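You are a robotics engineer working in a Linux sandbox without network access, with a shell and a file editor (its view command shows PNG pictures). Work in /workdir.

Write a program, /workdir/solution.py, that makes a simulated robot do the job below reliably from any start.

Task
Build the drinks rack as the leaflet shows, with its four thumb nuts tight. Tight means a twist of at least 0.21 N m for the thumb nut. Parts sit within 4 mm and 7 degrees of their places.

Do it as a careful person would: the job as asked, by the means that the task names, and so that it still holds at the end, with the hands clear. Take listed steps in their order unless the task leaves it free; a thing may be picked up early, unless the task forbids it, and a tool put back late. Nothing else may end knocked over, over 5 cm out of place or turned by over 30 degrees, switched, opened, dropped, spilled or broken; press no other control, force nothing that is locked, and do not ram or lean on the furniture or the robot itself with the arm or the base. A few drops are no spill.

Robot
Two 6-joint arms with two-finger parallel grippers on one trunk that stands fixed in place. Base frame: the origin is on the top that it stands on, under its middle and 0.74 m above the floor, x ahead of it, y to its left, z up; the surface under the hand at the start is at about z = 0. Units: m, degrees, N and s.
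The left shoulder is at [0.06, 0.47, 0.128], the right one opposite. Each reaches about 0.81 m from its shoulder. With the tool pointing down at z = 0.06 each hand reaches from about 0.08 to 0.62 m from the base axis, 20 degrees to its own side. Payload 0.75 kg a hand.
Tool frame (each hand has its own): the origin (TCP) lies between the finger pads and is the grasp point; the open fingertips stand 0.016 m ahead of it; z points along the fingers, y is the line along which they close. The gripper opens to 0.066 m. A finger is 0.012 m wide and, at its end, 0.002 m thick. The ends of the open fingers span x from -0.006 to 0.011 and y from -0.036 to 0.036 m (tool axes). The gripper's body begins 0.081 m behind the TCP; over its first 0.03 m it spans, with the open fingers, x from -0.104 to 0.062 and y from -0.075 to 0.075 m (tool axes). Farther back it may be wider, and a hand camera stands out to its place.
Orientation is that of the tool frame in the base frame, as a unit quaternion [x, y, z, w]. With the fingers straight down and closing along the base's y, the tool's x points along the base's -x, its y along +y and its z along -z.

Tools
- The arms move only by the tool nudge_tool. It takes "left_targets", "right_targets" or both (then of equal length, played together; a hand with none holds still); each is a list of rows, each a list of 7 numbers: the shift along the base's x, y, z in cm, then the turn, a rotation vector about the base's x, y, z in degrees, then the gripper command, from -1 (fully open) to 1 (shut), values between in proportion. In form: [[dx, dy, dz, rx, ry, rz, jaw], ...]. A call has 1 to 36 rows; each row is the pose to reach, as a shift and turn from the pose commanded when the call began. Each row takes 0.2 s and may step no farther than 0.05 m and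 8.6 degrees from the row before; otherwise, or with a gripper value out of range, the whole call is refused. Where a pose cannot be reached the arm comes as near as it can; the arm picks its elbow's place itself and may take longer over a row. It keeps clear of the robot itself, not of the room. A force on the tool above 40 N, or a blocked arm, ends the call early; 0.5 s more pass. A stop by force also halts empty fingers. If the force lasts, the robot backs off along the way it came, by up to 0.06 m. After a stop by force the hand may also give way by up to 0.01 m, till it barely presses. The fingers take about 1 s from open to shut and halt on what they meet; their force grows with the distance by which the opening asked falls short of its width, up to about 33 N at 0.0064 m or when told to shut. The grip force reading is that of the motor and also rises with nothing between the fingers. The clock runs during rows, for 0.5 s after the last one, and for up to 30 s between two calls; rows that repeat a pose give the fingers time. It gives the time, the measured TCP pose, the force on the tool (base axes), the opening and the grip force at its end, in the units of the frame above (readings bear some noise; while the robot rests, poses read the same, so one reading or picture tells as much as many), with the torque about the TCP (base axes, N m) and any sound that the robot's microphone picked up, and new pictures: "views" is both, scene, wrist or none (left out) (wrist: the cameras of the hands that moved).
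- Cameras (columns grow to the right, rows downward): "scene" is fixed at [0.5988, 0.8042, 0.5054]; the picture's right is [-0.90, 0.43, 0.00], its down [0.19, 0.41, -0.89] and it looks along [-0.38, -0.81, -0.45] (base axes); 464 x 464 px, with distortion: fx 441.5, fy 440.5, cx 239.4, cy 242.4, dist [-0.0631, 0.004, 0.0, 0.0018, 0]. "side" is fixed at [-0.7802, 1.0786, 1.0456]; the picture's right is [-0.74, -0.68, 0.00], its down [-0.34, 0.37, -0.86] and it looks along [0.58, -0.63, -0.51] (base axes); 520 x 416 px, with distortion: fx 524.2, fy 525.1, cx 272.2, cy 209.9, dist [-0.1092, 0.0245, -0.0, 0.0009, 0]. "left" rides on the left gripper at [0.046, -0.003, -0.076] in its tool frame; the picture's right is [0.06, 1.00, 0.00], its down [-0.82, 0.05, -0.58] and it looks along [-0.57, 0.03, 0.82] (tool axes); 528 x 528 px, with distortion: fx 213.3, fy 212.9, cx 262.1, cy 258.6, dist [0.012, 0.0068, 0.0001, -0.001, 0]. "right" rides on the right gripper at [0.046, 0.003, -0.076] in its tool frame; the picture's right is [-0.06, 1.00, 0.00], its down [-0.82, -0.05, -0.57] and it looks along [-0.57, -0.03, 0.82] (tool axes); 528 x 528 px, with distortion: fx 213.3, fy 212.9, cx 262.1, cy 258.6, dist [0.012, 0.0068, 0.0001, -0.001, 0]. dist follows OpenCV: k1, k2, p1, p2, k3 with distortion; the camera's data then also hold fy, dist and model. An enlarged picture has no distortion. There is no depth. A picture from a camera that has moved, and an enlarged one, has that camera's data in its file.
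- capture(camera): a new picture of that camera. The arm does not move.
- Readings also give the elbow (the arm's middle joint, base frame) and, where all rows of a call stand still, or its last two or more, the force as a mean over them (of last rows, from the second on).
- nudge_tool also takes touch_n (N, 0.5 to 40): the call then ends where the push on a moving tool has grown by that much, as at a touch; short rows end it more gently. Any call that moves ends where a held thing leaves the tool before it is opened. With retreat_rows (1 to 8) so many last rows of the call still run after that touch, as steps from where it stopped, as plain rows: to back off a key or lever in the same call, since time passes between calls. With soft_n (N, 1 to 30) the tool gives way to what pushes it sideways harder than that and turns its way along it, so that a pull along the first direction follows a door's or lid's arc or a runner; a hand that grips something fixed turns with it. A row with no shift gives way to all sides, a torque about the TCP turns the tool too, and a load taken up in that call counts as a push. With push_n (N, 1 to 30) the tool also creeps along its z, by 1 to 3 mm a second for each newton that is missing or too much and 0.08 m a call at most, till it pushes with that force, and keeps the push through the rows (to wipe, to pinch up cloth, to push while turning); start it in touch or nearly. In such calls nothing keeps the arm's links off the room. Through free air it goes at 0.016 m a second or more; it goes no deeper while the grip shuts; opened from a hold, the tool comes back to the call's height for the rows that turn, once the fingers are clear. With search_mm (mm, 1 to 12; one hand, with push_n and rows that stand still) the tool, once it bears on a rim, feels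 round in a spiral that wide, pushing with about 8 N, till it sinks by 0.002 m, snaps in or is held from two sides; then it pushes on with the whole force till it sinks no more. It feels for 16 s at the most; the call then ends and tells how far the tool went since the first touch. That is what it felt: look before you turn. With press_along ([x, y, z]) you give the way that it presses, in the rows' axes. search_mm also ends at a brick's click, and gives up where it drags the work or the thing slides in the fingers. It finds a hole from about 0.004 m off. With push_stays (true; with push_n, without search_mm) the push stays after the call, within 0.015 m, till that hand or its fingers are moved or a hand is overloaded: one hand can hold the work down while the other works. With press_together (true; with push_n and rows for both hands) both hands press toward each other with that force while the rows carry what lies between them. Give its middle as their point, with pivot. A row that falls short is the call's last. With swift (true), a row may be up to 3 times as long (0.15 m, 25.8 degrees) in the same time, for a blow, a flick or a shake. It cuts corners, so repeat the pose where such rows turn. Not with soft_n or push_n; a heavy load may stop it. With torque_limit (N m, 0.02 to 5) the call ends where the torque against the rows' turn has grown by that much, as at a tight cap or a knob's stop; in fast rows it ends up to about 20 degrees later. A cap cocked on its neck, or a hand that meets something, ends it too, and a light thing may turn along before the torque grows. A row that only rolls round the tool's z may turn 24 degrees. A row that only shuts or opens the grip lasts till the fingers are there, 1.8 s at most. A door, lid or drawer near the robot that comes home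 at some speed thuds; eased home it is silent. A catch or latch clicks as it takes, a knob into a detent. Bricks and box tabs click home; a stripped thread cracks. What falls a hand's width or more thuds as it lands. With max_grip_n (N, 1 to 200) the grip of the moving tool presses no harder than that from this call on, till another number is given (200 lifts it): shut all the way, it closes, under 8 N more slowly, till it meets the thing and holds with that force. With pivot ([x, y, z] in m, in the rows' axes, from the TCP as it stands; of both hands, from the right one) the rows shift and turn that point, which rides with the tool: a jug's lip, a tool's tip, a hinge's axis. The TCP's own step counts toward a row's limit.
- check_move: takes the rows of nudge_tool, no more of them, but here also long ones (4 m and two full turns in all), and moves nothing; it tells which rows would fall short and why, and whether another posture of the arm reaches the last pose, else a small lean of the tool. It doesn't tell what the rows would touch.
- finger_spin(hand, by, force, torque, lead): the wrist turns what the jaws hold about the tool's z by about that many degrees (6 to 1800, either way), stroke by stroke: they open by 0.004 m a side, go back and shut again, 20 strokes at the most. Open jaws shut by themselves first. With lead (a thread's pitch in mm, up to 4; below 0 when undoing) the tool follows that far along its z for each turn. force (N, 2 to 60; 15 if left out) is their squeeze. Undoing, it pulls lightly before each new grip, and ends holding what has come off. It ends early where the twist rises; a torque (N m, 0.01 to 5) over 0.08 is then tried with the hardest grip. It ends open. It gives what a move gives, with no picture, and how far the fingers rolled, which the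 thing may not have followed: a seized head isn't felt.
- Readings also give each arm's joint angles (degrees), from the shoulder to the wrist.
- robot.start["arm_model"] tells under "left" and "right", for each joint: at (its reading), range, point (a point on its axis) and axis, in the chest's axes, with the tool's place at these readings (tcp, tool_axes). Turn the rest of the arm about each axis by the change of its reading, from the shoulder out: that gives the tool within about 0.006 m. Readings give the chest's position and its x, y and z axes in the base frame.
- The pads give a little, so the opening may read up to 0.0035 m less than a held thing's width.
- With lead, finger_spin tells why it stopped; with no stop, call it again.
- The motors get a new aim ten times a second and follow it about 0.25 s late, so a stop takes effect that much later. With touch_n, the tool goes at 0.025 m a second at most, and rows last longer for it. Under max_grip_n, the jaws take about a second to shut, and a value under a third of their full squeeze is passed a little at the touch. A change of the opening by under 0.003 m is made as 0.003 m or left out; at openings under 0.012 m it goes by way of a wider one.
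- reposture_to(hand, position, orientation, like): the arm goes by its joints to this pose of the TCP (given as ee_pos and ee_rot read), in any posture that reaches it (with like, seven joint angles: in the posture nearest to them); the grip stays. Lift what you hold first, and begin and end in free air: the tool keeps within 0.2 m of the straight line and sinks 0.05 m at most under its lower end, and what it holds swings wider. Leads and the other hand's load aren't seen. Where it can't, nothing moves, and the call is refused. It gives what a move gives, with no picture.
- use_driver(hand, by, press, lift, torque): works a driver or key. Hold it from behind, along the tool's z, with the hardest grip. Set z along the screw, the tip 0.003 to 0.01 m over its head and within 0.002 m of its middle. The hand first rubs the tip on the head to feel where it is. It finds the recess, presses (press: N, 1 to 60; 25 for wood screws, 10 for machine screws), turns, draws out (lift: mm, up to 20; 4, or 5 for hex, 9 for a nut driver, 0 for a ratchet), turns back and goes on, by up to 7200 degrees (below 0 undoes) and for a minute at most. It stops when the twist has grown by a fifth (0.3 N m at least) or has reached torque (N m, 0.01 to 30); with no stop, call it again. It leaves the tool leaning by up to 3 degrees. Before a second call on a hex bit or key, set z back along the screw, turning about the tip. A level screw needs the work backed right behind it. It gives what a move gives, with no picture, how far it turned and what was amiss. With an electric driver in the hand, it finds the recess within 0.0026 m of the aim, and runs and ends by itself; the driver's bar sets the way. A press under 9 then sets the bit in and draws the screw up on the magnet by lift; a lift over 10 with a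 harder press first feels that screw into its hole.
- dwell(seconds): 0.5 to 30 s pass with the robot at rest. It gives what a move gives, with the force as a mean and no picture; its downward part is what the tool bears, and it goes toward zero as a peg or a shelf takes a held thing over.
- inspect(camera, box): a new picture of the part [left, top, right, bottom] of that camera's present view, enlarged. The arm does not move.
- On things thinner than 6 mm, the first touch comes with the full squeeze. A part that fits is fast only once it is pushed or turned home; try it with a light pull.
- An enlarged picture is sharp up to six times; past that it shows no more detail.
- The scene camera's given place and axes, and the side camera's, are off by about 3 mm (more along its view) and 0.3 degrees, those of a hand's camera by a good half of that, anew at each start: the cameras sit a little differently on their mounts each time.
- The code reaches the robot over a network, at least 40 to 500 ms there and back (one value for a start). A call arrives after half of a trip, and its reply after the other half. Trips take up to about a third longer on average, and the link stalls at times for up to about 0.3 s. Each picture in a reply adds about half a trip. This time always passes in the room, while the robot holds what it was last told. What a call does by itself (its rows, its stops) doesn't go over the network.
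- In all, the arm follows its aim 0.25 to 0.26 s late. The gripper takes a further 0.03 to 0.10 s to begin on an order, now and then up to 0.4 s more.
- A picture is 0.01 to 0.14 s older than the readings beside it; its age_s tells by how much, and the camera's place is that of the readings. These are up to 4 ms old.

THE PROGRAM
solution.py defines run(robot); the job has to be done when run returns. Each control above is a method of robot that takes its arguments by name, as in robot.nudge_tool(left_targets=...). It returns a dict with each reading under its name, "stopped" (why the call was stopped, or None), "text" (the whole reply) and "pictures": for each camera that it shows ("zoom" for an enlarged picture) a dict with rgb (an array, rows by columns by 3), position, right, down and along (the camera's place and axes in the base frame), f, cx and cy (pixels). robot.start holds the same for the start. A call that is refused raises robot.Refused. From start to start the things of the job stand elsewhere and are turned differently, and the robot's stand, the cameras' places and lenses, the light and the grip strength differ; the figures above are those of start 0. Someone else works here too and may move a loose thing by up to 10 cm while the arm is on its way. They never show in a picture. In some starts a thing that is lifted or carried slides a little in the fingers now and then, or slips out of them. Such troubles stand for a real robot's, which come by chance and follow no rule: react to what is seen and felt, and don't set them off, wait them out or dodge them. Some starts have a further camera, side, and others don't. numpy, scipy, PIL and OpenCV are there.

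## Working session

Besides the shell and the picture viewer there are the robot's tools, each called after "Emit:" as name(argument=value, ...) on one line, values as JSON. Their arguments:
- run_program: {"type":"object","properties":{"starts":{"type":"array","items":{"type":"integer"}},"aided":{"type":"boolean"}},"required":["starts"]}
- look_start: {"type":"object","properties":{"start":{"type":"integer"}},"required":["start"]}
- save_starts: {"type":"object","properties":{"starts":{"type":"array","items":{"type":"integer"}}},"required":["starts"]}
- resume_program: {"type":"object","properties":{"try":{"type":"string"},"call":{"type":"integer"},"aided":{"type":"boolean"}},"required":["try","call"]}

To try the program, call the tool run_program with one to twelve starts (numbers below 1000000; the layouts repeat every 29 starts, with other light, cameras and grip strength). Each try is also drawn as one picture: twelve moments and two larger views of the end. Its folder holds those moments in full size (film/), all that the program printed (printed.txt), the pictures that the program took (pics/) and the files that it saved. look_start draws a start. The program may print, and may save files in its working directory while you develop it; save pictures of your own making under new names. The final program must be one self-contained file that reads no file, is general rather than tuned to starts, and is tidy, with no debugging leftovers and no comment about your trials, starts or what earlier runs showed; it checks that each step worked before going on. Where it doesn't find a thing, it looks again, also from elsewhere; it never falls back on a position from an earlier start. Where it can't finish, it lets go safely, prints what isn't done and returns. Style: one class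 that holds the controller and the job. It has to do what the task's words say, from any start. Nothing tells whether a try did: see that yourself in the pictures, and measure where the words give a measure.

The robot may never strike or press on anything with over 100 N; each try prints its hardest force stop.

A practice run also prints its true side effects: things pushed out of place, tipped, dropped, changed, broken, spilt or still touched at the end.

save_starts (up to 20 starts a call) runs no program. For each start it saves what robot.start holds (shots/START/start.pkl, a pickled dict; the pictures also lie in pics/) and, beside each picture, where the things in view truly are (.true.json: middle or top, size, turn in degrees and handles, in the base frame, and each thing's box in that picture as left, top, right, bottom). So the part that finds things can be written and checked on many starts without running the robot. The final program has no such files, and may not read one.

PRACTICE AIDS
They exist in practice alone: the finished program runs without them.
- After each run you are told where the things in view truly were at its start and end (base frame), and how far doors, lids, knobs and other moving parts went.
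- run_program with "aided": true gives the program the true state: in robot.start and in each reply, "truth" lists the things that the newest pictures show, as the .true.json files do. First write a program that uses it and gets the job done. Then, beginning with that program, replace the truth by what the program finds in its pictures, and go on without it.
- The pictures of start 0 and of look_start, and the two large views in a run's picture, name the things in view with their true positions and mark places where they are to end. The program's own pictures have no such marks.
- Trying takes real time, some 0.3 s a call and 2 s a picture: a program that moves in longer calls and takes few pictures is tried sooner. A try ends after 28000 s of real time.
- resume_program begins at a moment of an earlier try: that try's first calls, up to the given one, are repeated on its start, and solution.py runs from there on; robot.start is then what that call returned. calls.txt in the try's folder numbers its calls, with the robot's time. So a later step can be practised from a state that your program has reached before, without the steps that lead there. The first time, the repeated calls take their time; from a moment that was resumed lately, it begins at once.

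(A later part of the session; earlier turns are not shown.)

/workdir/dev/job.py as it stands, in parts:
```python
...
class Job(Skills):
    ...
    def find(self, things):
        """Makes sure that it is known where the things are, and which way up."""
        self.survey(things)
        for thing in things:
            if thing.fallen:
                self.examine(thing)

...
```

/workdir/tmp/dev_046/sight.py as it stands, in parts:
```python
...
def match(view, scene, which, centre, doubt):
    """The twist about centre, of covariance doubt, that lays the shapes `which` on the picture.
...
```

```bash
cd /workdir; cat > dev/stats.py <<'E'
import re,sys,numpy as np,collections
N=collections.defaultdict(list); P=collections.defaultdict(list)
for d in sys.argv[1:]:
    kind=None; n=0
    for l in open(d+'/out.txt'):
        m=re.match(r'\s*([\d.]+) #(\d+)\s+(.*)',l)
        if not m: continue
        r=m[3]
        if r.startswith('PLAN'):
            kind=r.split()[1]; kind='tag' if kind in('red','orange','yellow','green','blue','purple') else kind; n=0
        elif r.startswith('short'): n+=1
        elif r.startswith('placed') and n:
            v=np.array(re.search(r'\[([^]]*)\]',r)[1].split(),float); N[kind].append((n,d[-3:],m[2])); P[kind].append(v); n=0
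        elif r.startswith('REPLY') and 'None' not in r[:20]:
            if 'torque' not in r[:90]: print(d[-3:],m[2],kind,r[:150])
        elif r.startswith('REPLY') and 'out of reach' in r: print(d[-3:],m[2],kind,r[:22],r[r.find('row'):][:90])
        elif r.startswith(('ASTRAY','GONE')): print(d[-3:],m[2],r)
for k in N: print(k,len(N[k]),'retries',[x for x in N[k] if x[0]>1],'\n   max',np.abs(P[k]).max(0))
E
python3 dev/stats.py runs/047*
```

```text
110 1292 tag REPLY right stopped in row 8 (right hand): the held thing left the tool; the commanded pose is now the measured one ['heard: thud']
113 921 nut REPLY left None ["left row 1 (row 1: the arm would meet the robot's body; short by 0.006 m and 0.0 degrees)"]
113 924 nut REPLY left None ["left row 1 (row 1: the arm would meet the robot's body; short by 0.005 m and 0.0 degrees)"]
116 400 deck REPLY left stopped in row 3 (left hand): the held thing left the tool; the commanded pose is now the measured one []
tag 65 retries [] 
   max [1.83 1.99 1.68 1.34 4.69 1.4 ]
divider 39 retries [] 
   max [1.42 0.96 4.17 1.66 1.   1.12]
post 40 retries [(2, '114', '280')] 
   max [0.65 1.34 0.92 0.71 0.37 0.83]
deck 9 retries [(2, '117', '479')] 
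   max [0.88 1.2  1.19 0.12 0.28 0.36]
nut 55 retries [(2, '109', '822')] 
   max [1.09 1.17 2.22 1.48 1.38 1.02]
sign 9 retries [] 
   max [2.34 0.52 1.71 0.57 2.73 1.12]
```

```bash
cd /workdir; pgrep -af dry.py; tail -n 5 /tmp/dryA.txt /tmp/dryB.txt; wc -l /tmp/dryA.txt /tmp/dryB.txt; wc -l dev/*.py | tail -n 40
```

```text
14142 timeout 1700 python3 dev/dry.py 100 400 2
14144 timeout 1700 python3 dev/dry.py 101 400 2
==> /tmp/dryA.txt <==

==> /tmp/dryB.txt <==
0 /tmp/dryA.txt
0 /tmp/dryB.txt
0 total
     9 dev/cal5.py
    37 dev/cm.py
   347 dev/core.py
    19 dev/deckway.py
    81 dev/devlog.py
    75 dev/dry.py
     4 dev/ed.py
    28 dev/explib.py
    18 dev/eyes.py
    22 dev/fake.py
    17 dev/fr.py
    43 dev/geo.py
     7 dev/geo2.py
     7 dev/geo3.py
   122 dev/geom.py
   194 dev/job.py
    18 dev/kin.py
    33 dev/models.py
    15 dev/montage.py
    18 dev/nuts.py
    19 dev/ov.py
   436 dev/plan.py
    43 dev/reach.py
    18 dev/replay.py
    32 dev/rs.py
    25 dev/rs2.py
   354 dev/search.py
   108 dev/shapes.py
   182 dev/sight.py
    76 dev/sim.py
   570 dev/skills.py
    15 dev/slides.py
    18 dev/stats.py
    18 dev/t1.py
    43 dev/t_.py
    13 dev/tab.py
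    15 dev/tile.py
    26 dev/tp.py
   148 dev/vis.py
  3417 total
```

```bash
cd /workdir; cat dev/build.py dev/head.txt; cat dev/geom.py dev/shapes.py dev/sight.py
```

```text
"""build.py final|debug [tail-file] : joins the modules into /workdir/solution.py"""
import sys,re,os
D='/workdir/dev/'; mode=sys.argv[1]; out=os.environ.get('OUT','/workdir/solution.py')
tops,bodies=[],[]
for m in 'geom shapes sight core plan search skills job'.split():
    s=open(D+m+'.py').read(); s=re.sub(r'^from (geom|shapes|sight|core|plan|search|skills) import \*\n','',s,flags=re.M)
    s=re.sub(r'^U = .*\n','',s,flags=re.M)
    k=re.search(r'^class \w+(\(\w+\))?:\n',s,flags=re.M)
    tops.append((s[:k.start()] if k else s).strip('\n'))
    if k: bodies.append(s[k.end():].strip('\n'))
init=re.match(r'(.*?)\n\n(?=    # ---)',bodies[-1],flags=re.S); bodies[-1]=bodies[-1][init.end():]; bodies.insert(0,init.group(1))
head=open(D+'head.txt').read()
text=head+'\n\n\n'.join(t for t in tops if t)+'\n\n\nclass RackBuilder:\n    """Keeps a picture of the table and of its own errors, and builds the rack step by step."""\n\n'+'\n\n'.join(bodies)+'\n'
if mode=='final':
    text=text.replace("    def log(self, *a):\n        pass\n\n","")
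    text=re.sub(r'^ *self\.log\(.*\n','',text,flags=re.M)
    text=re.sub(r'^.*# LOG\n','',text,flags=re.M)
    text+='\n\ndef run(robot):\n    RackBuilder(robot).build()\n'
else:
    text="import os; os.environ['OMP_NUM_THREADS']=os.environ['OPENBLAS_NUM_THREADS']='1'\n"+text+open(D+'devlog.py').read().replace('from job import *','import traceback')+'\nclass X(Log,RackBuilder): pass\ncv2.setNumThreads(1)\n'
    text+=open(sys.argv[2]).read() if len(sys.argv)>2 else '''def run(robot):
    s=X(Spy(robot))
    try: s.build()
    except Exception: s.say(traceback.format_exc()); s.save()
'''
open(out,'w').write(text)
"""Builds the drinks rack."""

from contextlib import suppress
from functools import cache
from heapq import heappop, heappush
from itertools import islice, product, takewhile, zip_longest
from types import SimpleNamespace as Record

import cv2
import numpy as np
from scipy.spatial import ConvexHull
from scipy.spatial.distance import cdist
from scipy.spatial.transform import Rotation

MM, DEG = 1e-3, np.pi / 180
UP = np.array([0., 0., 1.])


# ---------------------------------------------------------------- poses

def unit(vectors):
    return vectors / (np.linalg.norm(vectors, axis=-1, keepdims=True) + 1e-12)


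def turn(vector):
    return cv2.Rodrigues(np.asarray(vector, float))[0]


def turn_of(matrix):
    return Rotation.from_matrix(matrix[:3, :3]).as_rotvec()


def pose(place=(0, 0, 0), axes=None):
    T = np.eye(4)
    T[:3, 3] = place
    if axes is not None:
        T[:3, :3] = axes
    return T


def spin(axis, angle):
    """Rotation matrix about the x, y or z axis (0, 1, 2)."""
    R, i, j = np.eye(3), (axis + 1) % 3, (axis + 2) % 3
    R[i, i] = R[j, j] = np.cos(angle)
    R[j, i] = np.sin(angle)
    R[i, j] = -R[j, i]
    return R


def inverse(T):
    return pose(-T[:3, :3].T @ T[:3, 3], T[:3, :3].T)


def apply(T, points):
    return np.asarray(points) @ T[:3, :3].T + T[:3, 3]


def twist(step, centre=np.zeros(3)):
    """The motion that turns by step[3:] about centre and shifts by step[:3]."""
    R = turn(step[3:])
    return pose(centre - R @ centre + step[:3], R)


def untwist(T, centre=np.zeros(3)):
    return np.r_[apply(T, centre) - centre, turn_of(T)]


def raised(T, height):
    return pose(height * UP) @ T


def pointing(yaw, tilt):
    """Tool axes with the fingers down, then leaned forward by tilt and turned by yaw."""
    return spin(2, yaw) @ spin(1, np.pi - tilt)


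# ---------------------------------------------------------------- arm

UPPER_ARM, FOREARM, HAND = np.array([.0596, 0, .3]), .3, .1998
TOOL_AXES = spin(1, np.pi / 2)
JOINT_AXES = (2, 1, 1, 0, 1, 0)


def links(q):
    """Frames of the six links and of the tool, from the shoulder."""
    frames, T = [], np.eye(4)
    for offset, axis, angle in zip((0, 0, UPPER_ARM, (FOREARM, 0, 0), 0, 0), JOINT_AXES, q):
        T = T @ pose(offset, spin(axis, angle))
        frames.append(T)
    return frames + [T @ pose((HAND, 0, 0), TOOL_AXES)]


def joints_for(T):
    """Joint angles (elbow up) for a tool pose given from the shoulder, or None."""
    wrist, upper = T[:3, 3] - HAND * T[:3, 2], np.hypot(UPPER_ARM[0], UPPER_ARM[2])
    span = np.sqrt(wrist @ wrist)
    if not .1 < span < upper + FOREARM - 1e-4:
        return None
    waist, rise = np.arctan2(wrist[1], wrist[0]), np.arcsin(wrist[2] / span)
    shoulder = (np.arcsin((upper ** 2 + span ** 2 - FOREARM ** 2) / (2 * upper * span))
                - rise - np.arctan2(UPPER_ARM[0], UPPER_ARM[2]))
    slope = np.arccos((FOREARM ** 2 + span ** 2 - upper ** 2) / (2 * FOREARM * span)) - rise
    M = (spin(2, waist) @ spin(1, slope)).T @ T[:3, :3] @ TOOL_AXES.T
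    return np.array([waist, shoulder, slope - shoulder, np.arctan2(M[1, 0], -M[2, 0]),
                     np.arccos(np.clip(M[0, 0], -1, 1)), np.arctan2(M[0, 1], M[0, 2])])


def jacobian(q):
    frames = links(q)
    axes = np.array([T[:3, axis] for T, axis in zip(frames, JOINT_AXES)])
    levers = frames[6][:3, 3] - np.array([T[:3, 3] for T in frames[:6]])
    return np.c_[np.cross(axes, levers), axes].T


def gravity(q):
    """Rough torque of the arm's own weight on each joint."""
    frames = links(q)
    torque = np.zeros(6)
    for link, mass, centre in ((1, .8, (.02, 0, .226)), (2, .74, (.19, 0, 0)), (5, .8, (.09, 0, .015))):
        at = apply(frames[link], centre)
        for j in range(link + 1):
            lever, axis = at - frames[j][:3, 3], frames[j][:3, JOINT_AXES[j]]
            torque[j] += 9.81 * mass * (lever[0] * axis[1] - lever[1] * axis[0])
    return torque
from geom import *

# ---------------------------------------------------------------- shapes (lengths in mm)

COLOURS = dict(table=(97, 115, 102), plate=(160, 161, 173), card=(163, 159, 155), wood=(145, 126, 100),
               nut=(50, 50, 50), divider=(170, 117, 124), red=(160, 72, 62), orange=(165, 110, 52),
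               yellow=(178, 158, 57), green=(69, 130, 76), blue=(57, 92, 142), purple=(108, 82, 138),
               post=(150, 150, 163), sign=(175, 168, 162), wall=(88, 88, 95), stud=(120, 118, 118),
               hole=(18, 18, 18), finger=(45, 45, 45), stripe=(57, 62, 115), unknown=(np.nan,) * 3)


def solid(corners, colour, rounding=0.):
    """A convex solid: its face planes, and its edges with the two faces that meet in each."""
    corners = np.asarray(corners, float) * MM
    hull = ConvexHull(corners)
    _, first, face = np.unique(np.round(hull.equations, 6) + 0., axis=0, return_index=True, return_inverse=True)
    face = face.ravel()
    edges = np.array([(*np.delete(triangle, k), face[i], face[j]) for i, triangle in enumerate(hull.simplices)
                      for k, j in enumerate(hull.neighbors[i]) if face[i] < face[j]])
    return Record(planes=hull.equations[first] * [1, 1, 1, -1], edges=corners[edges[:, :2]], faces=edges[:, 2:],
                  colours=np.tile(COLOURS[colour], (len(first), 1)), corners=corners,
                  rounding=np.full(len(edges), rounding * MM))


def block(x, y, size_x, size_y, foot, top, colour, rounding=0.):
    return [solid([(x + a * size_x / 2, y + b * size_y / 2, z) for a in (-1, 1) for b in (-1, 1)
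                   for z in (foot, top)], colour, rounding)]


def disc(x, y, width, foot, top, colour, sides=12):
    radius = width / (1 + np.cos(np.pi / sides))
    return [solid([(x + radius * np.cos(a), y + radius * np.sin(a), z)
                   for a in np.arange(sides) * 2 * np.pi / sides for z in (foot, top)], colour)]


def spokes(*drums):
    """Bars that, set down four times at 45 degrees, fill eight-sided drums (width, foot, top)."""
    return [block(0, 0, width, .42 * width, foot, top, 'unknown') for width, foot, top in drums]


def socket(x, y, size_x, size_y, foot, height, rim=1.5, chamfer=2.):
    """Four walls, 3 mm thick, with a chamfered mouth."""
    top = foot + height
    cut = ((0, foot), (0, top), (rim, top), (3, top - chamfer), (3, foot))
    return [solid([(x + a * (size_x / 2 - inset), y + b * (size_y / 2 - inset), z) for a, b in ends
                   for inset, z in cut], 'wall')
            for ends in (((-1, -1), (-1, 1)), ((1, -1), (1, 1)), ((-1, -1), (1, -1)), ((-1, 1), (1, 1)))]


def shape(*pieces):
    """Joins pieces (lists of solids) into one shape; each piece also gives one box to keep clear of."""
    solids = [s for piece in pieces for s in piece]
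    counts = [len(s.planes) for s in solids]
    first = np.cumsum([0] + counts[:-1])
    bounds = np.array([(c.min(0), c.max(0)) for c in (np.concatenate([s.corners for s in p]) for p in pieces)])
    joined = {key: np.concatenate([vars(s)[key] for s in solids])
              for key in ('planes', 'edges', 'colours', 'corners', 'rounding')}
    return Record(**joined, faces=np.concatenate([s.faces + k for s, k in zip(solids, first)]), first=first,
                  owner=np.repeat(np.arange(len(solids)), counts), boxes=bounds,
                  low=bounds[:, 0].min(0), high=bounds[:, 1].max(0))


FLOOR = 18
TAG_SLOTS = [(-63, y) for y in (86, 0, -86)]
DIVIDER_SLOTS = [(2, y) for y in (43, -43)]
CORNERS = [(56, 145), (-56, 145), (56, -145), (-56, -145)]
SIGN_SLOT = (64, 0)
TRAY_DIVIDERS = [(-110, y) for y in (78, 26, -26, -78)]
TRAY_POSTS = [(90, y) for y in (87, 29, -29, -87)]
BAYS = ([socket(*at, 19, 43, FLOOR, 8) for at in TAG_SLOTS] + [socket(*at, 87, 12, FLOOR, 12) for at in DIVIDER_SLOTS])
POST_MARKS = [block(0, 0, *size, z, z + 10, 'nut')[0] for z in range(25, 126, 20) for size in ((20.2, 6), (6, 20.2))]
SHAPES = dict(
    clutter=shape(block(400, 0, 500, 1100, 0, 190, 'unknown')),
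    heap=shape(block(0, 0, 200, 400, -400, 65, 'unknown')),
    table=shape(block(300, 0, 900, 1400, -20, 0, 'table')),
    room=shape(block(300, -680, 1600, 100, 0, 900, 'unknown'), block(750, 0, 100, 1600, 0, 900, 'unknown'),
               block(400, 900, 700, 560, 0, 150, 'unknown')),
    base=shape(block(0, 0, 150, 324, 4, FLOOR, 'plate'), *BAYS,
               *[socket(*at, 26.8, 26.8, FLOOR, 28, 1, 3) for at in CORNERS]),
    deck=shape(block(0, 0, 150, 324, FLOOR - 3, FLOOR, 'plate'), *BAYS, socket(*SIGN_SLOT, 12, 157, FLOOR, 12),
               *[block(x, 0, 3, 324, 0, FLOOR - 3, 'plate') for x in (-73.5, 73.5)],
               *[disc(*at, 7.6, FLOOR - 3.05, FLOOR + .05, 'hole') for at in CORNERS]),
    tray=shape(block(-25, 0, 290, 230, 0, 8, 'wood'), socket(0, 0, 13, 159, 8, 10),
               *[socket(*at, 89, 13, 8, 10) for at in TRAY_DIVIDERS],
               *[socket(*at, 28.8, 28.8, 8, 22, 1, 3) for at in TRAY_POSTS]),
    leaflet=shape(block(2, 0, 4, 428, 0, 306, 'card')),
    easel=shape(block(70, 0, 140, 428, 0, 306, 'unknown')),
    pedestal=shape(*spokes((200, 0, 9), (132, 9, 78), (108, 78, 165))),
    housing=shape(block(-135, 0, 140, 130, 0, 58, 'unknown')),
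    foot=shape(*spokes((104, 0, 46), (84, 46, 62), (66, 62, 100))),
    mast=shape(disc(0, 0, 40, 0, 800, 'unknown', 8)),
    hand=shape(block(0, 0, 56, 152, -114, -80, 'unknown'), block(-65, 0, 100, 56, -140, -88, 'unknown'),
               block(46, 0, 40, 48, -108, -66, 'unknown'), disc(0, 0, 84, -245, -114, 'unknown', 8)),
    grasp=shape(block(3, 0, 18, 76, 0, 16, 'unknown')),
    divider=shape(block(0, 0, 80, 5, 0, 50, 'divider', 1)),
    post=shape(block(0, 0, 20, 20, 0, 150, 'post', 1) + POST_MARKS, disc(0, 0, 5.8, 150, 166, 'stud', 8)),
    sign=shape(block(0, 0, 5, 150, 0, 60, 'sign', .5) + block(-2.5, 0, .1, 149, 54, 59.5, 'stripe')),
    nut=shape(disc(0, 0, 28.3, 4, 16, 'nut', 20) + disc(0, 0, 18, 0, 4, 'nut') + disc(0, 0, 6.7, -.05, 16.05, 'hole')),
    **{colour: shape(block(0, 0, 11.6, 35.6, 0, 30, colour, 1))
       for colour in ('red', 'orange', 'yellow', 'green', 'blue', 'purple')})
KNUCKLE = [(x, y, 1) for x in (11.6, -5.8) for y in (1.3, 8.1)]
FINGER = [(KNUCKLE + [(x, y, z) for x, z in ((9, 16), (-2, 15.5)) for y in (0, 2.3)], 'finger'),
          (KNUCKLE + [(21, 5, -40), (21.5, 24, -42), (-21, 6.5, -61), (-21, 28, -61), (22, 5, -61), (22, 28, -61)],
           'unknown'),
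          ([(x, y, z) for x, z in ((20, -42), (25, -44), (28, -50), (28, -60), (18, -82), (-22, -82), (-21, -61))
            for y in (4.5, 29)], 'unknown')]
FINGERS = {side: shape(*[[solid(np.array(corners) * [1, side, 1], colour)] for corners, colour in FINGER])
           for side in (-1, 1)}
from shapes import *

# ---------------------------------------------------------------- matching shapes to pictures
# A scene is a list of (shape, pose in the camera's frame).

POINT_GAP = 6
CONTRAST = np.array([[1 / 3, 1 / 3, 1 / 3], [1.2, -1.2, 0], [.7, .7, -1.4]], np.float32).T


def project(view, points):
    return points[..., :2] / points[..., 2:] * view.f + view.centre


def rays(view, pixels):
    pixels = np.asarray(pixels, float)
    return np.concatenate([(pixels - view.centre) / view.f, np.ones(pixels.shape[:-1] + (1,))], -1)


def cast(scene, directions, up):
    """Depth, shaded colour and scene index of what each ray meets first."""
    count = len(directions)
    depth, colour, who = np.full(count, np.inf), np.full((count, 3), np.nan), np.full(count, -1)
    for k, (form, T) in enumerate(scene):
        eye, way = -T[:3, 3] @ T[:3, :3], directions @ T[:3, :3] + 1e-9
        a, b = (form.low - 1e-4 - eye) / way, (form.high + 1e-4 - eye) / way
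        near, far = np.minimum(a, b).max(1), np.maximum(a, b).min(1)
        i = np.flatnonzero((near < far) & (far > 0) & (near < depth))
        if not len(i):
            continue
        slope = (way[i] @ form.planes[:, :3].T).astype(np.float32)
        slope[slope == 0] = 1e-12
        reach = (form.planes[:, 3] - form.planes[:, :3] @ eye).astype(np.float32) / slope
        entry = np.where(slope < 0, reach, -np.inf)
        near = np.maximum.reduceat(entry, form.first, 1)
        far = np.minimum.reduceat(np.where(slope < 0, np.inf, reach), form.first, 1)
        near[(near > far) | (near <= 0)] = np.inf
        hit = near.min(1) < depth[i]
        face = np.where(form.owner == near[hit].argmin(1)[:, None], entry[hit], -np.inf).argmax(1)
        light = .6 + .4 * np.clip(form.planes[face, :3] @ (up @ T[:3, :3]), 0, 1)
        depth[i[hit]], colour[i[hit]], who[i[hit]] = near[hit].min(1), form.colours[face] * light[:, None], k
    return depth, colour, who


def outline(view, scene, which, most=2400):
    """Points on the edges of the shapes `which` that should show, with the contrast expected across each."""
    found = []
    for k in which:
        form, T = scene[k]
        front = (form.planes[:, :3] @ (-T[:3, 3] @ T[:3, :3]) > form.planes[:, 3])[form.faces]
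        normals = form.planes[form.faces, :3] @ T[:3, :3].T
        bend = (normals[:, 0] * normals[:, 1]).sum(1)
        shown = front.any(1) & (~front.all(1) | (bend < .85))
        ends, crease, corner = apply(T, form.edges[shown]), front.all(1)[shown], normals[shown].sum(1)
        run = ends[:, 1] - ends[:, 0]
        outward = unit(np.where(crease[:, None], corner, np.cross(ends[:, 0], run)))
        outward *= np.sign((outward * corner).sum(1))[:, None]
        inset = form.rounding[shown, None] * (outward - corner / (1 + bend[shown, None]))
        count = np.linalg.norm(run, axis=1) * view.f / np.maximum(ends[:, :, 2].mean(1), .05) / POINT_GAP
        count = np.clip(count, 1, 150).astype(int)
        j = np.repeat(np.arange(len(ends)), count)
        share = (np.arange(count.sum()) - np.repeat(np.cumsum(count) - count, count) + .5) / count[j]
        found.append(np.c_[ends[j, 0] + share[:, None] * run[j], run[j], inset[j], crease[j], np.full(len(j), k)])
    found = np.concatenate(found)
    found = found[found[:, 2] > .02]
    pixels = project(view, found[:, :3])
    inside = np.flatnonzero(((pixels > 3) & (pixels < view.size - 4)).all(1))
    inside = inside[np.linspace(0, len(inside) - 1, min(len(inside), most)).astype(int)]
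    points, run, inset, crease, owner = np.split(found[inside], [3, 6, 9, 10], 1)
    pixels = pixels[inside]
    across = unit((project(view, points + 1e-3 * run) - pixels)[:, ::-1] * [-1, 1])
    depth, colour, who = cast(scene, rays(view, np.r_[pixels - 1.5 * across, pixels + 1.5 * across, pixels]), view.up)
    before, after, _ = np.log(colour.reshape(3, -1, 3) + 8)
    change = (after - before) @ CONTRAST
    strength = np.linalg.norm(change, axis=1)
    keep = ((depth.reshape(3, -1)[2] > points[:, 2] - 5e-4) & (strength > .15)
            & (who.reshape(3, -1)[:2] == owner[:, 0]).any(0))
    points = (points + inset)[keep]
    return Record(points=points, pixels=project(view, points), across=across[keep], change=unit(change[keep]),
                  strength=np.maximum(strength[keep], .25), crease=crease[keep, 0] > 0)


def edge_peaks(view, edge, reach):
    """Offsets and weights of the matching colour steps across each outline point."""
    steps = np.arange(-reach - 3, reach + 4)
    along, profile = edge.across[:, ::-1] * [1, -1], 0
    for k in range(-2, 3):
        at = ((edge.pixels + k * along)[:, None] + steps[:, None] * edge.across[:, None]).astype(np.float32)
        profile = profile + cv2.remap(view.image, at[..., 0], at[..., 1], cv2.INTER_LINEAR,
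                                      borderMode=cv2.BORDER_REPLICATE)
    rise = 2 * (profile[:, 3:-1] - profile[:, 1:-3]) / (profile[:, 4:] + profile[:, :-4])
    rise = np.einsum('psc,pc->ps', rise, edge.change @ CONTRAST.T)
    rise = np.maximum(rise, -rise * np.where(edge.crease, .7, .25)[:, None])
    a, b, c = rise[:, :-2], rise[:, 1:-1], rise[:, 2:]
    offset = steps[3:-3] + np.clip(.5 * (a - c) / np.minimum(a - 2 * b + c, -1e-6), -.5, .5)
    return offset, np.where((b >= a) & (b > c) & (b > .05), np.minimum(b / (.4 * edge.strength[:, None]), 1), 0)


def slide(view, edge, centre, doubt):
    """The likeliest pixels of the outline: each of a few bendings that doubt allows is slid over the picture."""
    root = np.linalg.cholesky(doubt)
    motion = image_motion(view, edge.points, centre) @ root
    shift = motion.mean(0)
    reach = float(np.clip(3 * np.linalg.norm(shift, axis=1).max(), 6, 110))
    stride = max(1, round(reach / 18))
    _, sizes, modes = np.linalg.svd((motion - shift).reshape(-1, 6) / np.sqrt(len(motion)), full_matrices=False)
    counts = np.minimum((sizes[:2] / max(stride, 1.5)).astype(int), (3, 2))
    image = np.log(cv2.GaussianBlur(view.image, (0, 0), .7 * stride + .3)[::stride, ::stride]) @ CONTRAST
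    reach = int(reach / stride)
    pad = reach + 40
    slopes = np.pad(np.dstack([cv2.Sobel(image, -1, 1, 0, scale=.25), cv2.Sobel(image, -1, 0, 1, scale=.25)]),
                    ((pad, pad), (pad, pad), (0, 0)))
    some = np.linspace(0, len(edge.pixels) - 1, min(len(edge.pixels), 150)).astype(int)
    weights = (np.c_[edge.change * edge.across[:, :1], edge.change * edge.across[:, 1:]]
               / (.25 * edge.strength[:, None]))[some].astype(np.float32)
    against = np.where(edge.crease[some], .6, -.3).astype(np.float32)
    moves = stride * np.dstack(np.meshgrid(*[np.arange(-reach, reach + 1)] * 2))
    spread = np.linalg.inv(shift @ shift.T + 9 * np.eye(2))
    places = []
    for amounts in product(*[np.arange(-n, n + 1) * 2.6 / (n + .5) for n in counts]):
        pixels = project(view, apply(twist(root @ (amounts @ modes[:2]), centre), edge.points))
        cells = np.clip(np.round(pixels[some] / stride).astype(int) + pad, reach, len(slopes) - reach - 1)
        score = np.array([slopes[y - reach:y + reach + 1, x - reach:x + reach + 1] @ w
                          for (x, y), w in zip(cells, weights)]).clip(-1, 1)
        score = np.where(score > 0, score, -score * against[:, None, None]).mean(0)
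        score -= .012 * (((moves @ spread) * moves).sum(2) + np.dot(amounts, amounts))
        best = np.unravel_index(score.argmax(), score.shape)
        places.append((score[best], pixels + moves[best]))
    return [pixels for _, pixels in sorted(places, key=lambda place: -place[0])[:4]]


def image_motion(view, points, centre):
    """How the pixels of points change with a twist about centre."""
    J = np.zeros((len(points), 2, 3))
    J[:, 0, 0] = J[:, 1, 1] = 1
    J[:, :, 2] = -points[:, :2] / points[:, 2:]
    J *= view.f / points[:, 2, None, None]
    return np.concatenate([J, np.cross((points - centre)[:, None], J)], 2)


def match(view, scene, which, centre, doubt):
    """The twist about centre, of covariance doubt, that lays the shapes `which` on the picture.

    Also gives the information that the picture holds on it, and the share of the outline that was found."""
    prior, first = np.linalg.inv(doubt), outline(view, scene, which)
    best = Record(step=np.zeros(6), information=0 * prior, score=0., count=len(first.points), edge=first)
    if best.count < 12:
        return best
    J = image_motion(view, first.points, centre)
    reach = 3 * np.sqrt(np.einsum('pia,ab,pib->pi', J, doubt, J).mean(0).max())
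    for goal in slide(view, first, centre, doubt) + [None] if reach > 8 else [None]:
        M, edge = np.eye(4), first
        for _ in range(3 * (goal is not None)):
            points = apply(M, first.points)
            J = image_motion(view, points, centre).reshape(-1, 6)
            pull = J.T @ (goal - project(view, points)).ravel() / len(points) - prior @ untwist(M, centre)
            M = twist(np.linalg.solve(J.T @ J / len(points) + prior, pull), centre) @ M
        for stage, widths in enumerate(((6, 4, 2.5) if reach > 8 else (4, 2.5), (2, 1.3, .8))):
            if stage or goal is not None:
                edge = outline(view, [(form, M @ T if k in which else T) for k, (form, T) in enumerate(scene)], which)
            if len(edge.points) < 12:
                break
            rest, each = apply(inverse(M), edge.points), np.arange(len(edge.points))
            offset, quality = edge_peaks(view, edge, int(3 * widths[0]) + 1)
            for width in np.repeat(widths, 3):
                points = apply(M, rest)
                miss = offset - ((project(view, points) - edge.pixels) * edge.across).sum(1)[:, None]
                weight = quality / (1 + (miss / width) ** 2 / 2) ** 2
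                miss, weight = miss[each, weight.argmax(1)], weight.max(1)
                J = (image_motion(view, points, centre) * edge.across[:, :, None]).sum(1)
                scaled = weight / (max(width, 1) ** 2 * max(1, len(weight) / 100))
                information = J.T @ (scaled[:, None] * J)
                pull = J.T @ (scaled * miss) - prior @ untwist(M, centre)
                M = twist(np.linalg.solve(information + prior, pull), centre) @ M
        else:
            edge.found = (np.abs(miss) < max(1.2, .35 * MM * view.f / points[:, 2].mean())) & (weight > .1)
            edge.at = project(view, apply(M, rest))
            if edge.found.mean() > best.score:
                best = Record(step=untwist(M, centre), information=information, score=edge.found.mean(),
                              count=len(miss), edge=edge)
            if best.score > .8:
                break
    return best
```

```bash
cd /workdir; cat dev/core.py
```

```text
from sight import *

# ---------------------------------------------------------------- the arms' figures

JOINT_LOW = np.array([-150, -60, -69, -140, 14, -168]) * DEG
JOINT_HIGH = np.array([150, 66, 80, 140, 122, 168]) * DEG
STIFFNESS = np.array([43, 265, 227, 10.4, 37, 10.4])
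FULL_OPEN = .066
# What is estimated for each arm: joint offsets, the stand's place, the camera's mount, and
# joint offsets that hold only near the present posture.
OFFSET, STAND, MOUNT, LOCAL = slice(0, 6), slice(6, 12), slice(12, 18), slice(18, 24)
ARM_DOUBT = np.r_[np.array([1, 1, 1, 2.5, 2.5, 2.5]) * DEG, [5 * MM, 4 * MM, 2 * MM], [.35 * DEG] * 3,
                  [2 * MM] * 3, [.2 * DEG] * 3, np.array([.04, .04, .05, .12, .12, .12]) * DEG]
# A joint trails its command by: bias + direction * (friction + rubbing * |torque|) + give * torque.
TRAIL = np.array([[0, .26, 0, 0], [0, .15, .08, 0], [0, .35, 0, 0], [0, .13, 0, 0], [0, .1, 0, 0], [0, .28, 0, 0]]) * DEG
TRAIL_DOUBT = np.array([[.1, .1, 0, 0], [.6, .12, .03, .15], [.5, .1, 0, .1], [.3, .06, 0, 1], [.3, .06, 0, .6],
                        [.1, .1, 0, 0]]) * DEG


def doubts(across, height, tilt, yaw):
    """Standard deviations of a pose, given in mm and degrees."""
    return np.array([across * MM, across * MM, height * MM, tilt * DEG, tilt * DEG, yaw * DEG])


def middle_of(thing):
    return (thing.shape.low + thing.shape.high) / 2


def carry_over(T, centre):
    """Turns a small twist in the frame T into a twist about centre in the outer frame."""
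    R, A = T[:3, :3], np.zeros((6, 6))
    A[:3, :3] = A[3:, 3:] = R
    A[:3, 3:] = np.cross(R.T, centre - T[:3, 3]).T
    return A


class Core:
    def wake_up(self, robot):
        self.robot = robot
        self.everything, self.caution = [], 0
        self.doubt = np.zeros((0, 0))
        self.left, self.right = self.arms = [self.new_arm(name) for name in ('left', 'right')]
        self.take_readings(robot.start)
        for arm in self.arms:
            picture = robot.start['pictures'][arm.name]
            arm.mount = inverse(pose(arm.shoulder) @ links(arm.q)[6]) @ self.camera_pose(picture)
            arm.lens = Record(f=picture['f'], centre=np.array([picture['cx'], picture['cy']]),
                              size=len(picture['rgb']))
            arm.seen_at = arm.q

    def log(self, *a):
        pass

    # ------------------------------------------------------------ what is believed

    def new_states(self, deviations):
        start = len(self.doubt)
        self.doubt = np.pad(self.doubt, (0, len(deviations)))
        self.doubt[start:, start:] = np.diag(deviations ** 2)
        return np.arange(start, len(self.doubt))

    def new_arm(self, name):
        start = self.robot.start
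        shoulder = np.add(start['chest position'], start['arm_model'][name]['point'][1])
        return Record(name=name, kind='arm', shoulder=shoulder, shape=SHAPES['grasp'], T=None, aim=None, rest=None, lost=True,
                      errors=np.zeros(len(ARM_DOUBT)), states=self.new_states(ARM_DOUBT), opening=FULL_OPEN,
                      fingers_seen=False, casts=[], idle=[.07], trail=TRAIL.copy(),
                      trail_doubt=np.array([np.diag(row ** 2) for row in TRAIL_DOUBT]))

    def new_thing(self, kind, T=None, deviations=np.zeros(6), parent=None):
        thing = Record(kind=kind, shape=SHAPES[kind], states=self.new_states(np.zeros(6)), parent=None, T=None,
                       last=None, errand=None, fallen=False)
        self.everything.append(thing)
        if T is not None:
            self.believe(thing, T, deviations, parent)
        return thing

    @property
    def things(self):
        """The things whose place is known."""
        return [thing for thing in self.everything if self.known(thing)]

    def known(self, thing):
        return thing is None or thing.kind == 'arm' or thing.T is not None and self.known(thing.parent)

    def believe(self, thing, T, deviations, parent=None, frame=None):
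        """Sets a thing at T in its parent, forgetting what was known of its pose."""
        thing.T, thing.parent = T, parent
        self.doubt[thing.states] = self.doubt[:, thing.states] = 0
        self.loosen(thing, deviations, frame)

    def loosen(self, thing, deviations, frame=None):
        """Adds to the doubt on a thing's pose; the deviations hold in frame (the parent's axes at the thing)."""
        A = carry_over(inverse(thing.T) @ (pose(thing.T[:3, 3]) if frame is None else frame), np.zeros(3))
        self.doubt[np.ix_(thing.states, thing.states)] += A * deviations ** 2 @ A.T

    def lose(self, thing, fallen=False):
        thing.last, thing.T, thing.parent = self.where(thing), None, None
        thing.fallen |= bool(fallen)

    def held(self, arm):
        return next((thing for thing in self.things if thing.parent is arm), None)

    @staticmethod
    def holds(arm):
        return max(arm.grip.width - 4.5 * MM, MM) < arm.width < arm.grip.width + 3 * MM

    def where(self, thing):
        if thing is None:
            return np.eye(4)
        return self.frames(thing, thing.q)[6] if thing.kind == 'arm' else self.where(thing.parent) @ thing.T

    def family(self, thing):
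        """The thing with all that stands on it, or an arm with what it holds."""
        return [thing] + [t for child in self.things if child.parent is thing for t in self.family(child)]

    def stand(self, arm):
        return pose(arm.shoulder) @ twist(arm.errors[STAND])

    def frames(self, arm, q):
        """Where the links and the tool truly are when the joints read q."""
        return self.stand(arm) @ np.array(links(q + arm.errors[OFFSET] + arm.errors[LOCAL]))

    def posture(self, arm, T, margin=0.):
        """The joint readings that truly bring the tool to T, or None if it is out of reach."""
        q = joints_for(inverse(self.stand(arm)) @ T)
        if q is not None:
            q = q - arm.errors[OFFSET] - arm.errors[LOCAL]
            if (q > JOINT_LOW + margin).all() and (q < JOINT_HIGH - margin).all():
                return q
        return None

    def sensitivity(self, thing, centre):
        """How a thing or a tool moves (a twist about centre) with each of the estimated figures."""
        J = np.zeros((6, len(self.doubt)))
        while thing is not None and thing.kind != 'arm':
            J[:, thing.states] = carry_over(self.where(thing), centre)
            thing = thing.parent
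        if thing is not None:
            joints = np.array([carry_over(T, centre)[:, 3 + axis]
                               for T, axis in zip(self.frames(thing, thing.q), JOINT_AXES)]).T
            J[:, thing.states[OFFSET]] = J[:, thing.states[LOCAL]] = joints
            J[:, thing.states[STAND]] = carry_over(self.stand(thing), centre)
        return J

    # ------------------------------------------------------------ seeing

    @staticmethod
    def camera_pose(picture):
        U, _, V = np.linalg.svd(np.c_[picture['right'], picture['down'], picture['along']])
        return pose(picture['position'], U @ V)

    def camera(self, arm, tool=None):
        return (self.where(arm) if tool is None else tool) @ arm.mount @ twist(arm.errors[MOUNT])

    def photograph(self, arm, points=None, border=.012):
        """A picture of the hand's camera, enlarged to show the given points."""
        size = arm.lens.size
        box = [0, 0, size, size]
        if points is not None:
            points = apply(inverse(self.camera(arm)), points)
            points[:, 2] = np.maximum(points[:, 2], .02)
            pixels, extra = project(arm.lens, points), arm.lens.f * border / points[:, 2:]
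            low, high = np.clip((pixels - extra).min(0), 0, size), np.clip((pixels + extra).max(0), 0, size)
            side = int(np.clip((high - low).max(), size / 4, size))
            corner = np.clip((low + high - side) / 2, 0, size - side).astype(int)
            box = [*corner.tolist(), *(corner + side).tolist()]
        picture = self.robot.inspect(camera=arm.name, box=box)['pictures']['zoom']
        q = joints_for(pose(-arm.shoulder) @ self.camera_pose(picture) @ inverse(arm.mount))
        arm.q = arm.q if q is None else q
        for each in self.arms:
            self.fade(each)
        view = Record(arm=arm, f=picture['f'], centre=np.array([picture['cx'], picture['cy']]),
                      size=np.array(picture['rgb'].shape[1::-1]), up=self.camera(arm)[2, :3],
                      image=cv2.GaussianBlur(picture['rgb'].astype(np.float32), (0, 0), .6) + 8)
        self.log('picture', view, picture)
        return view

    def fade(self, arm):
        """Forgets the local joint offsets as far as the arm has moved since the last picture."""
        keep, local = np.exp(-np.abs(arm.q - arm.seen_at).sum() / .5), arm.states[LOCAL]
        arm.seen_at = arm.q
        arm.errors[LOCAL] *= keep
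        self.doubt[local] *= keep
        self.doubt[:, local] *= keep
        self.doubt[local, local] += (1 - keep ** 2) * ARM_DOUBT[LOCAL] ** 2

    def other(self, arm):
        return self.right if arm is self.left else self.left

    def scene(self, arm, tool=None):
        """All known shapes in the frame of this hand's camera: the things first, then its own fingers."""
        other, tool = self.other(arm), self.where(arm) if tool is None else tool
        shapes = [(thing.shape, self.where(thing)) for thing in self.things]
        shapes += [(FINGERS[side], T @ pose((0, side * hand.width / 2, 0)))
                   for hand, T in ((arm, tool), (other, self.where(other))) for side in (-1, 1)]
        shapes += [(SHAPES['table'], np.eye(4)), (SHAPES['hand'], self.where(other))]
        to_camera = inverse(self.camera(arm, tool))
        return [(form, to_camera @ T) for form, T in shapes]

    def compare(self, view, thing):
        """Matches a thing with what stands on it, or the hand's own fingertips, to the picture."""
        arm, camera = view.arm, self.camera(view.arm)
        centre = apply(self.where(thing), middle_of(thing))
        J = self.sensitivity(thing, centre) - self.sensitivity(arm, centre)
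        J[:, arm.states[MOUNT]] -= carry_over(camera, centre)
        J = carry_over(pose(axes=camera[:3, :3].T), np.zeros(3)) @ J
        doubt = J @ self.doubt @ J.T + np.diag(doubts(.15, .25, .08, .08) ** 2)
        group = self.family(thing)
        which = [k for k, t in enumerate(self.things + [arm, arm]) if any(t is member for member in group)]
        fit = match(view, self.scene(arm), which, apply(inverse(camera), centre), doubt)
        fit.J, fit.doubt, fit.T = J, doubt, thing.T
        fit.surprise = np.sqrt(fit.step @ np.linalg.solve(doubt, fit.step))
        return fit

    def accept(self, fit):
        """Corrects all beliefs by a match."""
        prior = np.linalg.inv(fit.doubt)
        gain = self.doubt @ fit.J.T @ prior
        self.doubt -= gain @ (fit.doubt - np.linalg.inv(fit.information + prior)) @ gain.T
        self.doubt = (self.doubt + self.doubt.T) / 2
        change = gain @ fit.step
        for arm in self.arms:
            arm.errors += change[arm.states]
        for thing in self.things:
            thing.T = thing.T @ twist(change[thing.states])

    def measure(self, view, thing, guesses=(), least=.6, count=12, enough=1.):
        """Looks for a thing where it is believed to be, and at the guesses. True if the picture shows it."""
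        believed, best, thing.astray = thing.T, None, True
        for thing.T in (believed, *guesses):
            fit = self.compare(view, thing)
            fit.good = fit.score > least and fit.count >= count and fit.surprise < 6
            thing.astray &= fit.score < .35 and fit.count >= count
            self.log('measure', view, thing, fit)
            if fit.good and (best is None or fit.score > best.score + .02):
                best = fit
                if fit.score > enough:
                    break
        thing.T = believed if best is None else best.T
        if best is not None:
            self.accept(best)
        return best is not None

    # ------------------------------------------------------------ moving

    def take_readings(self, reply):
        for arm in self.arms:
            axes = Rotation.from_quat(reply[arm.name + '_ee_rot']).as_matrix()
            q = joints_for(pose(np.array(reply[arm.name + '_ee_pos']) - arm.shoulder, axes))
            arm.q = arm.q if q is None else q
            arm.width = reply[arm.name + '_gripper_width']
            arm.squeeze = reply[arm.name + '_finger_force']
        self.reply = reply

    def reposture(self, arm, q):
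        """Goes to q by an absolute command, after which the commanded pose is known again."""
        T = pose(arm.shoulder) @ links(q)[6]
        mirror = -1 if arm is self.left else 1
        like = np.array([mirror * q[0], q[1], 0, q[2] + np.pi / 2, mirror * q[3], q[4], mirror * q[5]]) / DEG
        self.take_readings(self.robot.reposture_to(
            hand=arm.name, position=T[:3, 3].tolist(), orientation=Rotation.from_matrix(T[:3, :3]).as_quat().tolist(),
            like=like.tolist()))
        arm.aim, arm.rest, arm.lost = q, q, False

    @staticmethod
    def trail_terms(q, direction):
        torque = gravity(q)
        return np.c_[np.ones(6), direction, direction * np.abs(torque), torque - [0, 3, 3.8, 0, 0, 0]]

    def resting_aim(self, arm, q=None):
        """The command that holds the arm at q, or where it is, with no joint straining against its friction."""
        q = arm.q if q is None else q
        return q + (arm.trail * self.trail_terms(q, np.zeros(6))).sum(1)

    @staticmethod
    def targets(origin, postures, opening):
        """Rows for the robot's tools: the shifts and turns from the posture origin to the postures."""
        origin = links(origin)[6]
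        return [[*(100 * (T - origin)[:3, 3]).tolist(), *(turn_of(T @ inverse(origin)) / DEG).tolist(),
                 1 - 2 * opening / FULL_OPEN] for T in (links(q)[6] for q in postures)]

    def play(self, arm, aims, **options):
        """Sends the commanded postures as rows. False if the arm was stopped on its way."""
        if arm.aim is None:
            arm.aim, arm.lost = self.resting_aim(arm), True
        rows, last = [], arm.aim
        for aim in aims:
            count, widest = 1, 8 * DEG if (aim - last)[:5].any() else 22 * DEG
            while True:
                poses = [links(last + (aim - last) * k / count)[6] for k in range(count + 1)]
                steps = np.array([np.r_[(b - a)[:3, 3], turn_of(b @ inverse(a))] for a, b in zip(poses, poses[1:])])
                size = max(np.linalg.norm(steps[:, :3], axis=1).max() / .045,
                           np.linalg.norm(steps[:, 3:], axis=1).max() / widest)
                if size < 1:
                    break
                count = int(count * size) + 1
            rows += [last + (aim - last) * (k + 1) / count for k in range(count)]
            last = aim
        while rows:
            targets = list(takewhile(lambda row: np.linalg.norm(row[3:6]) < 160,
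                                     self.targets(arm.aim, rows[:36], arm.opening)))
            reply = self.robot.nudge_tool(**{arm.name + '_targets': targets}, views='none', **options)
            self.take_readings(reply)
            arm.aim, rows = rows[len(targets) - 1], rows[len(targets):]
            self.log('reply', arm, reply)
            arm.stop = reply['stopped'] or ('out of reach' if 'out of reach' in reply['text'] else '')
            if "robot's body" in reply['text']:
                self.caution = min(self.caution + 3 * MM, 15 * MM)
            if arm.stop:
                arm.aim = None
                self.take_readings(self.robot.dwell(seconds=1))
                arm.rest = self.resting_aim(arm)
            thing = self.held(arm)
            if thing is not None and not self.holds(arm):
                self.lose(thing, fallen=True)
                raise RuntimeError(f'the {thing.kind} slipped out of the fingers')
            if arm.stop:
                return False
        return True

    def follow(self, arm, path, push=None, free=True):
        """Moves through the postures of path, leading each joint by what it is expected to trail.

        With push, the tool presses with that force at the end."""
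        start, last, aims, direction = arm.q, arm.q, [], np.zeros(6)
        for q in path:
            direction = np.clip(direction + (q - last) / (.04 * DEG), -1, 1)
            terms, last = self.trail_terms(q, direction), q
            aims.append(q + (arm.trail * terms).sum(1))
        if push is not None:
            lead = jacobian(last)[:3].T @ push / STIFFNESS
            aims += [aims[-1] + lead * share for share in (.5, 1, 1)]
        arm.rest = self.resting_aim(arm, last)
        if not self.play(arm, aims):
            return False
        if push is not None:
            arm.rest = self.resting_aim(arm)
        elif free:
            self.log('trail', arm, last, direction)
            for j in np.flatnonzero(np.abs(direction) == 1):
                doubt = arm.trail_doubt[j]
                doubt[0, 0] += (.04 * DEG) ** 2 + (.25 * DEG) ** 2 * min(np.abs(last - start).sum(), 1)
                gain = doubt @ terms[j] / (terms[j] @ doubt @ terms[j] + (.1 * DEG) ** 2)
                arm.trail[j] += gain * np.clip(last[j] - arm.q[j], -3 * DEG, 3 * DEG)
                doubt -= np.outer(gain, terms[j] @ doubt)
        return True
```

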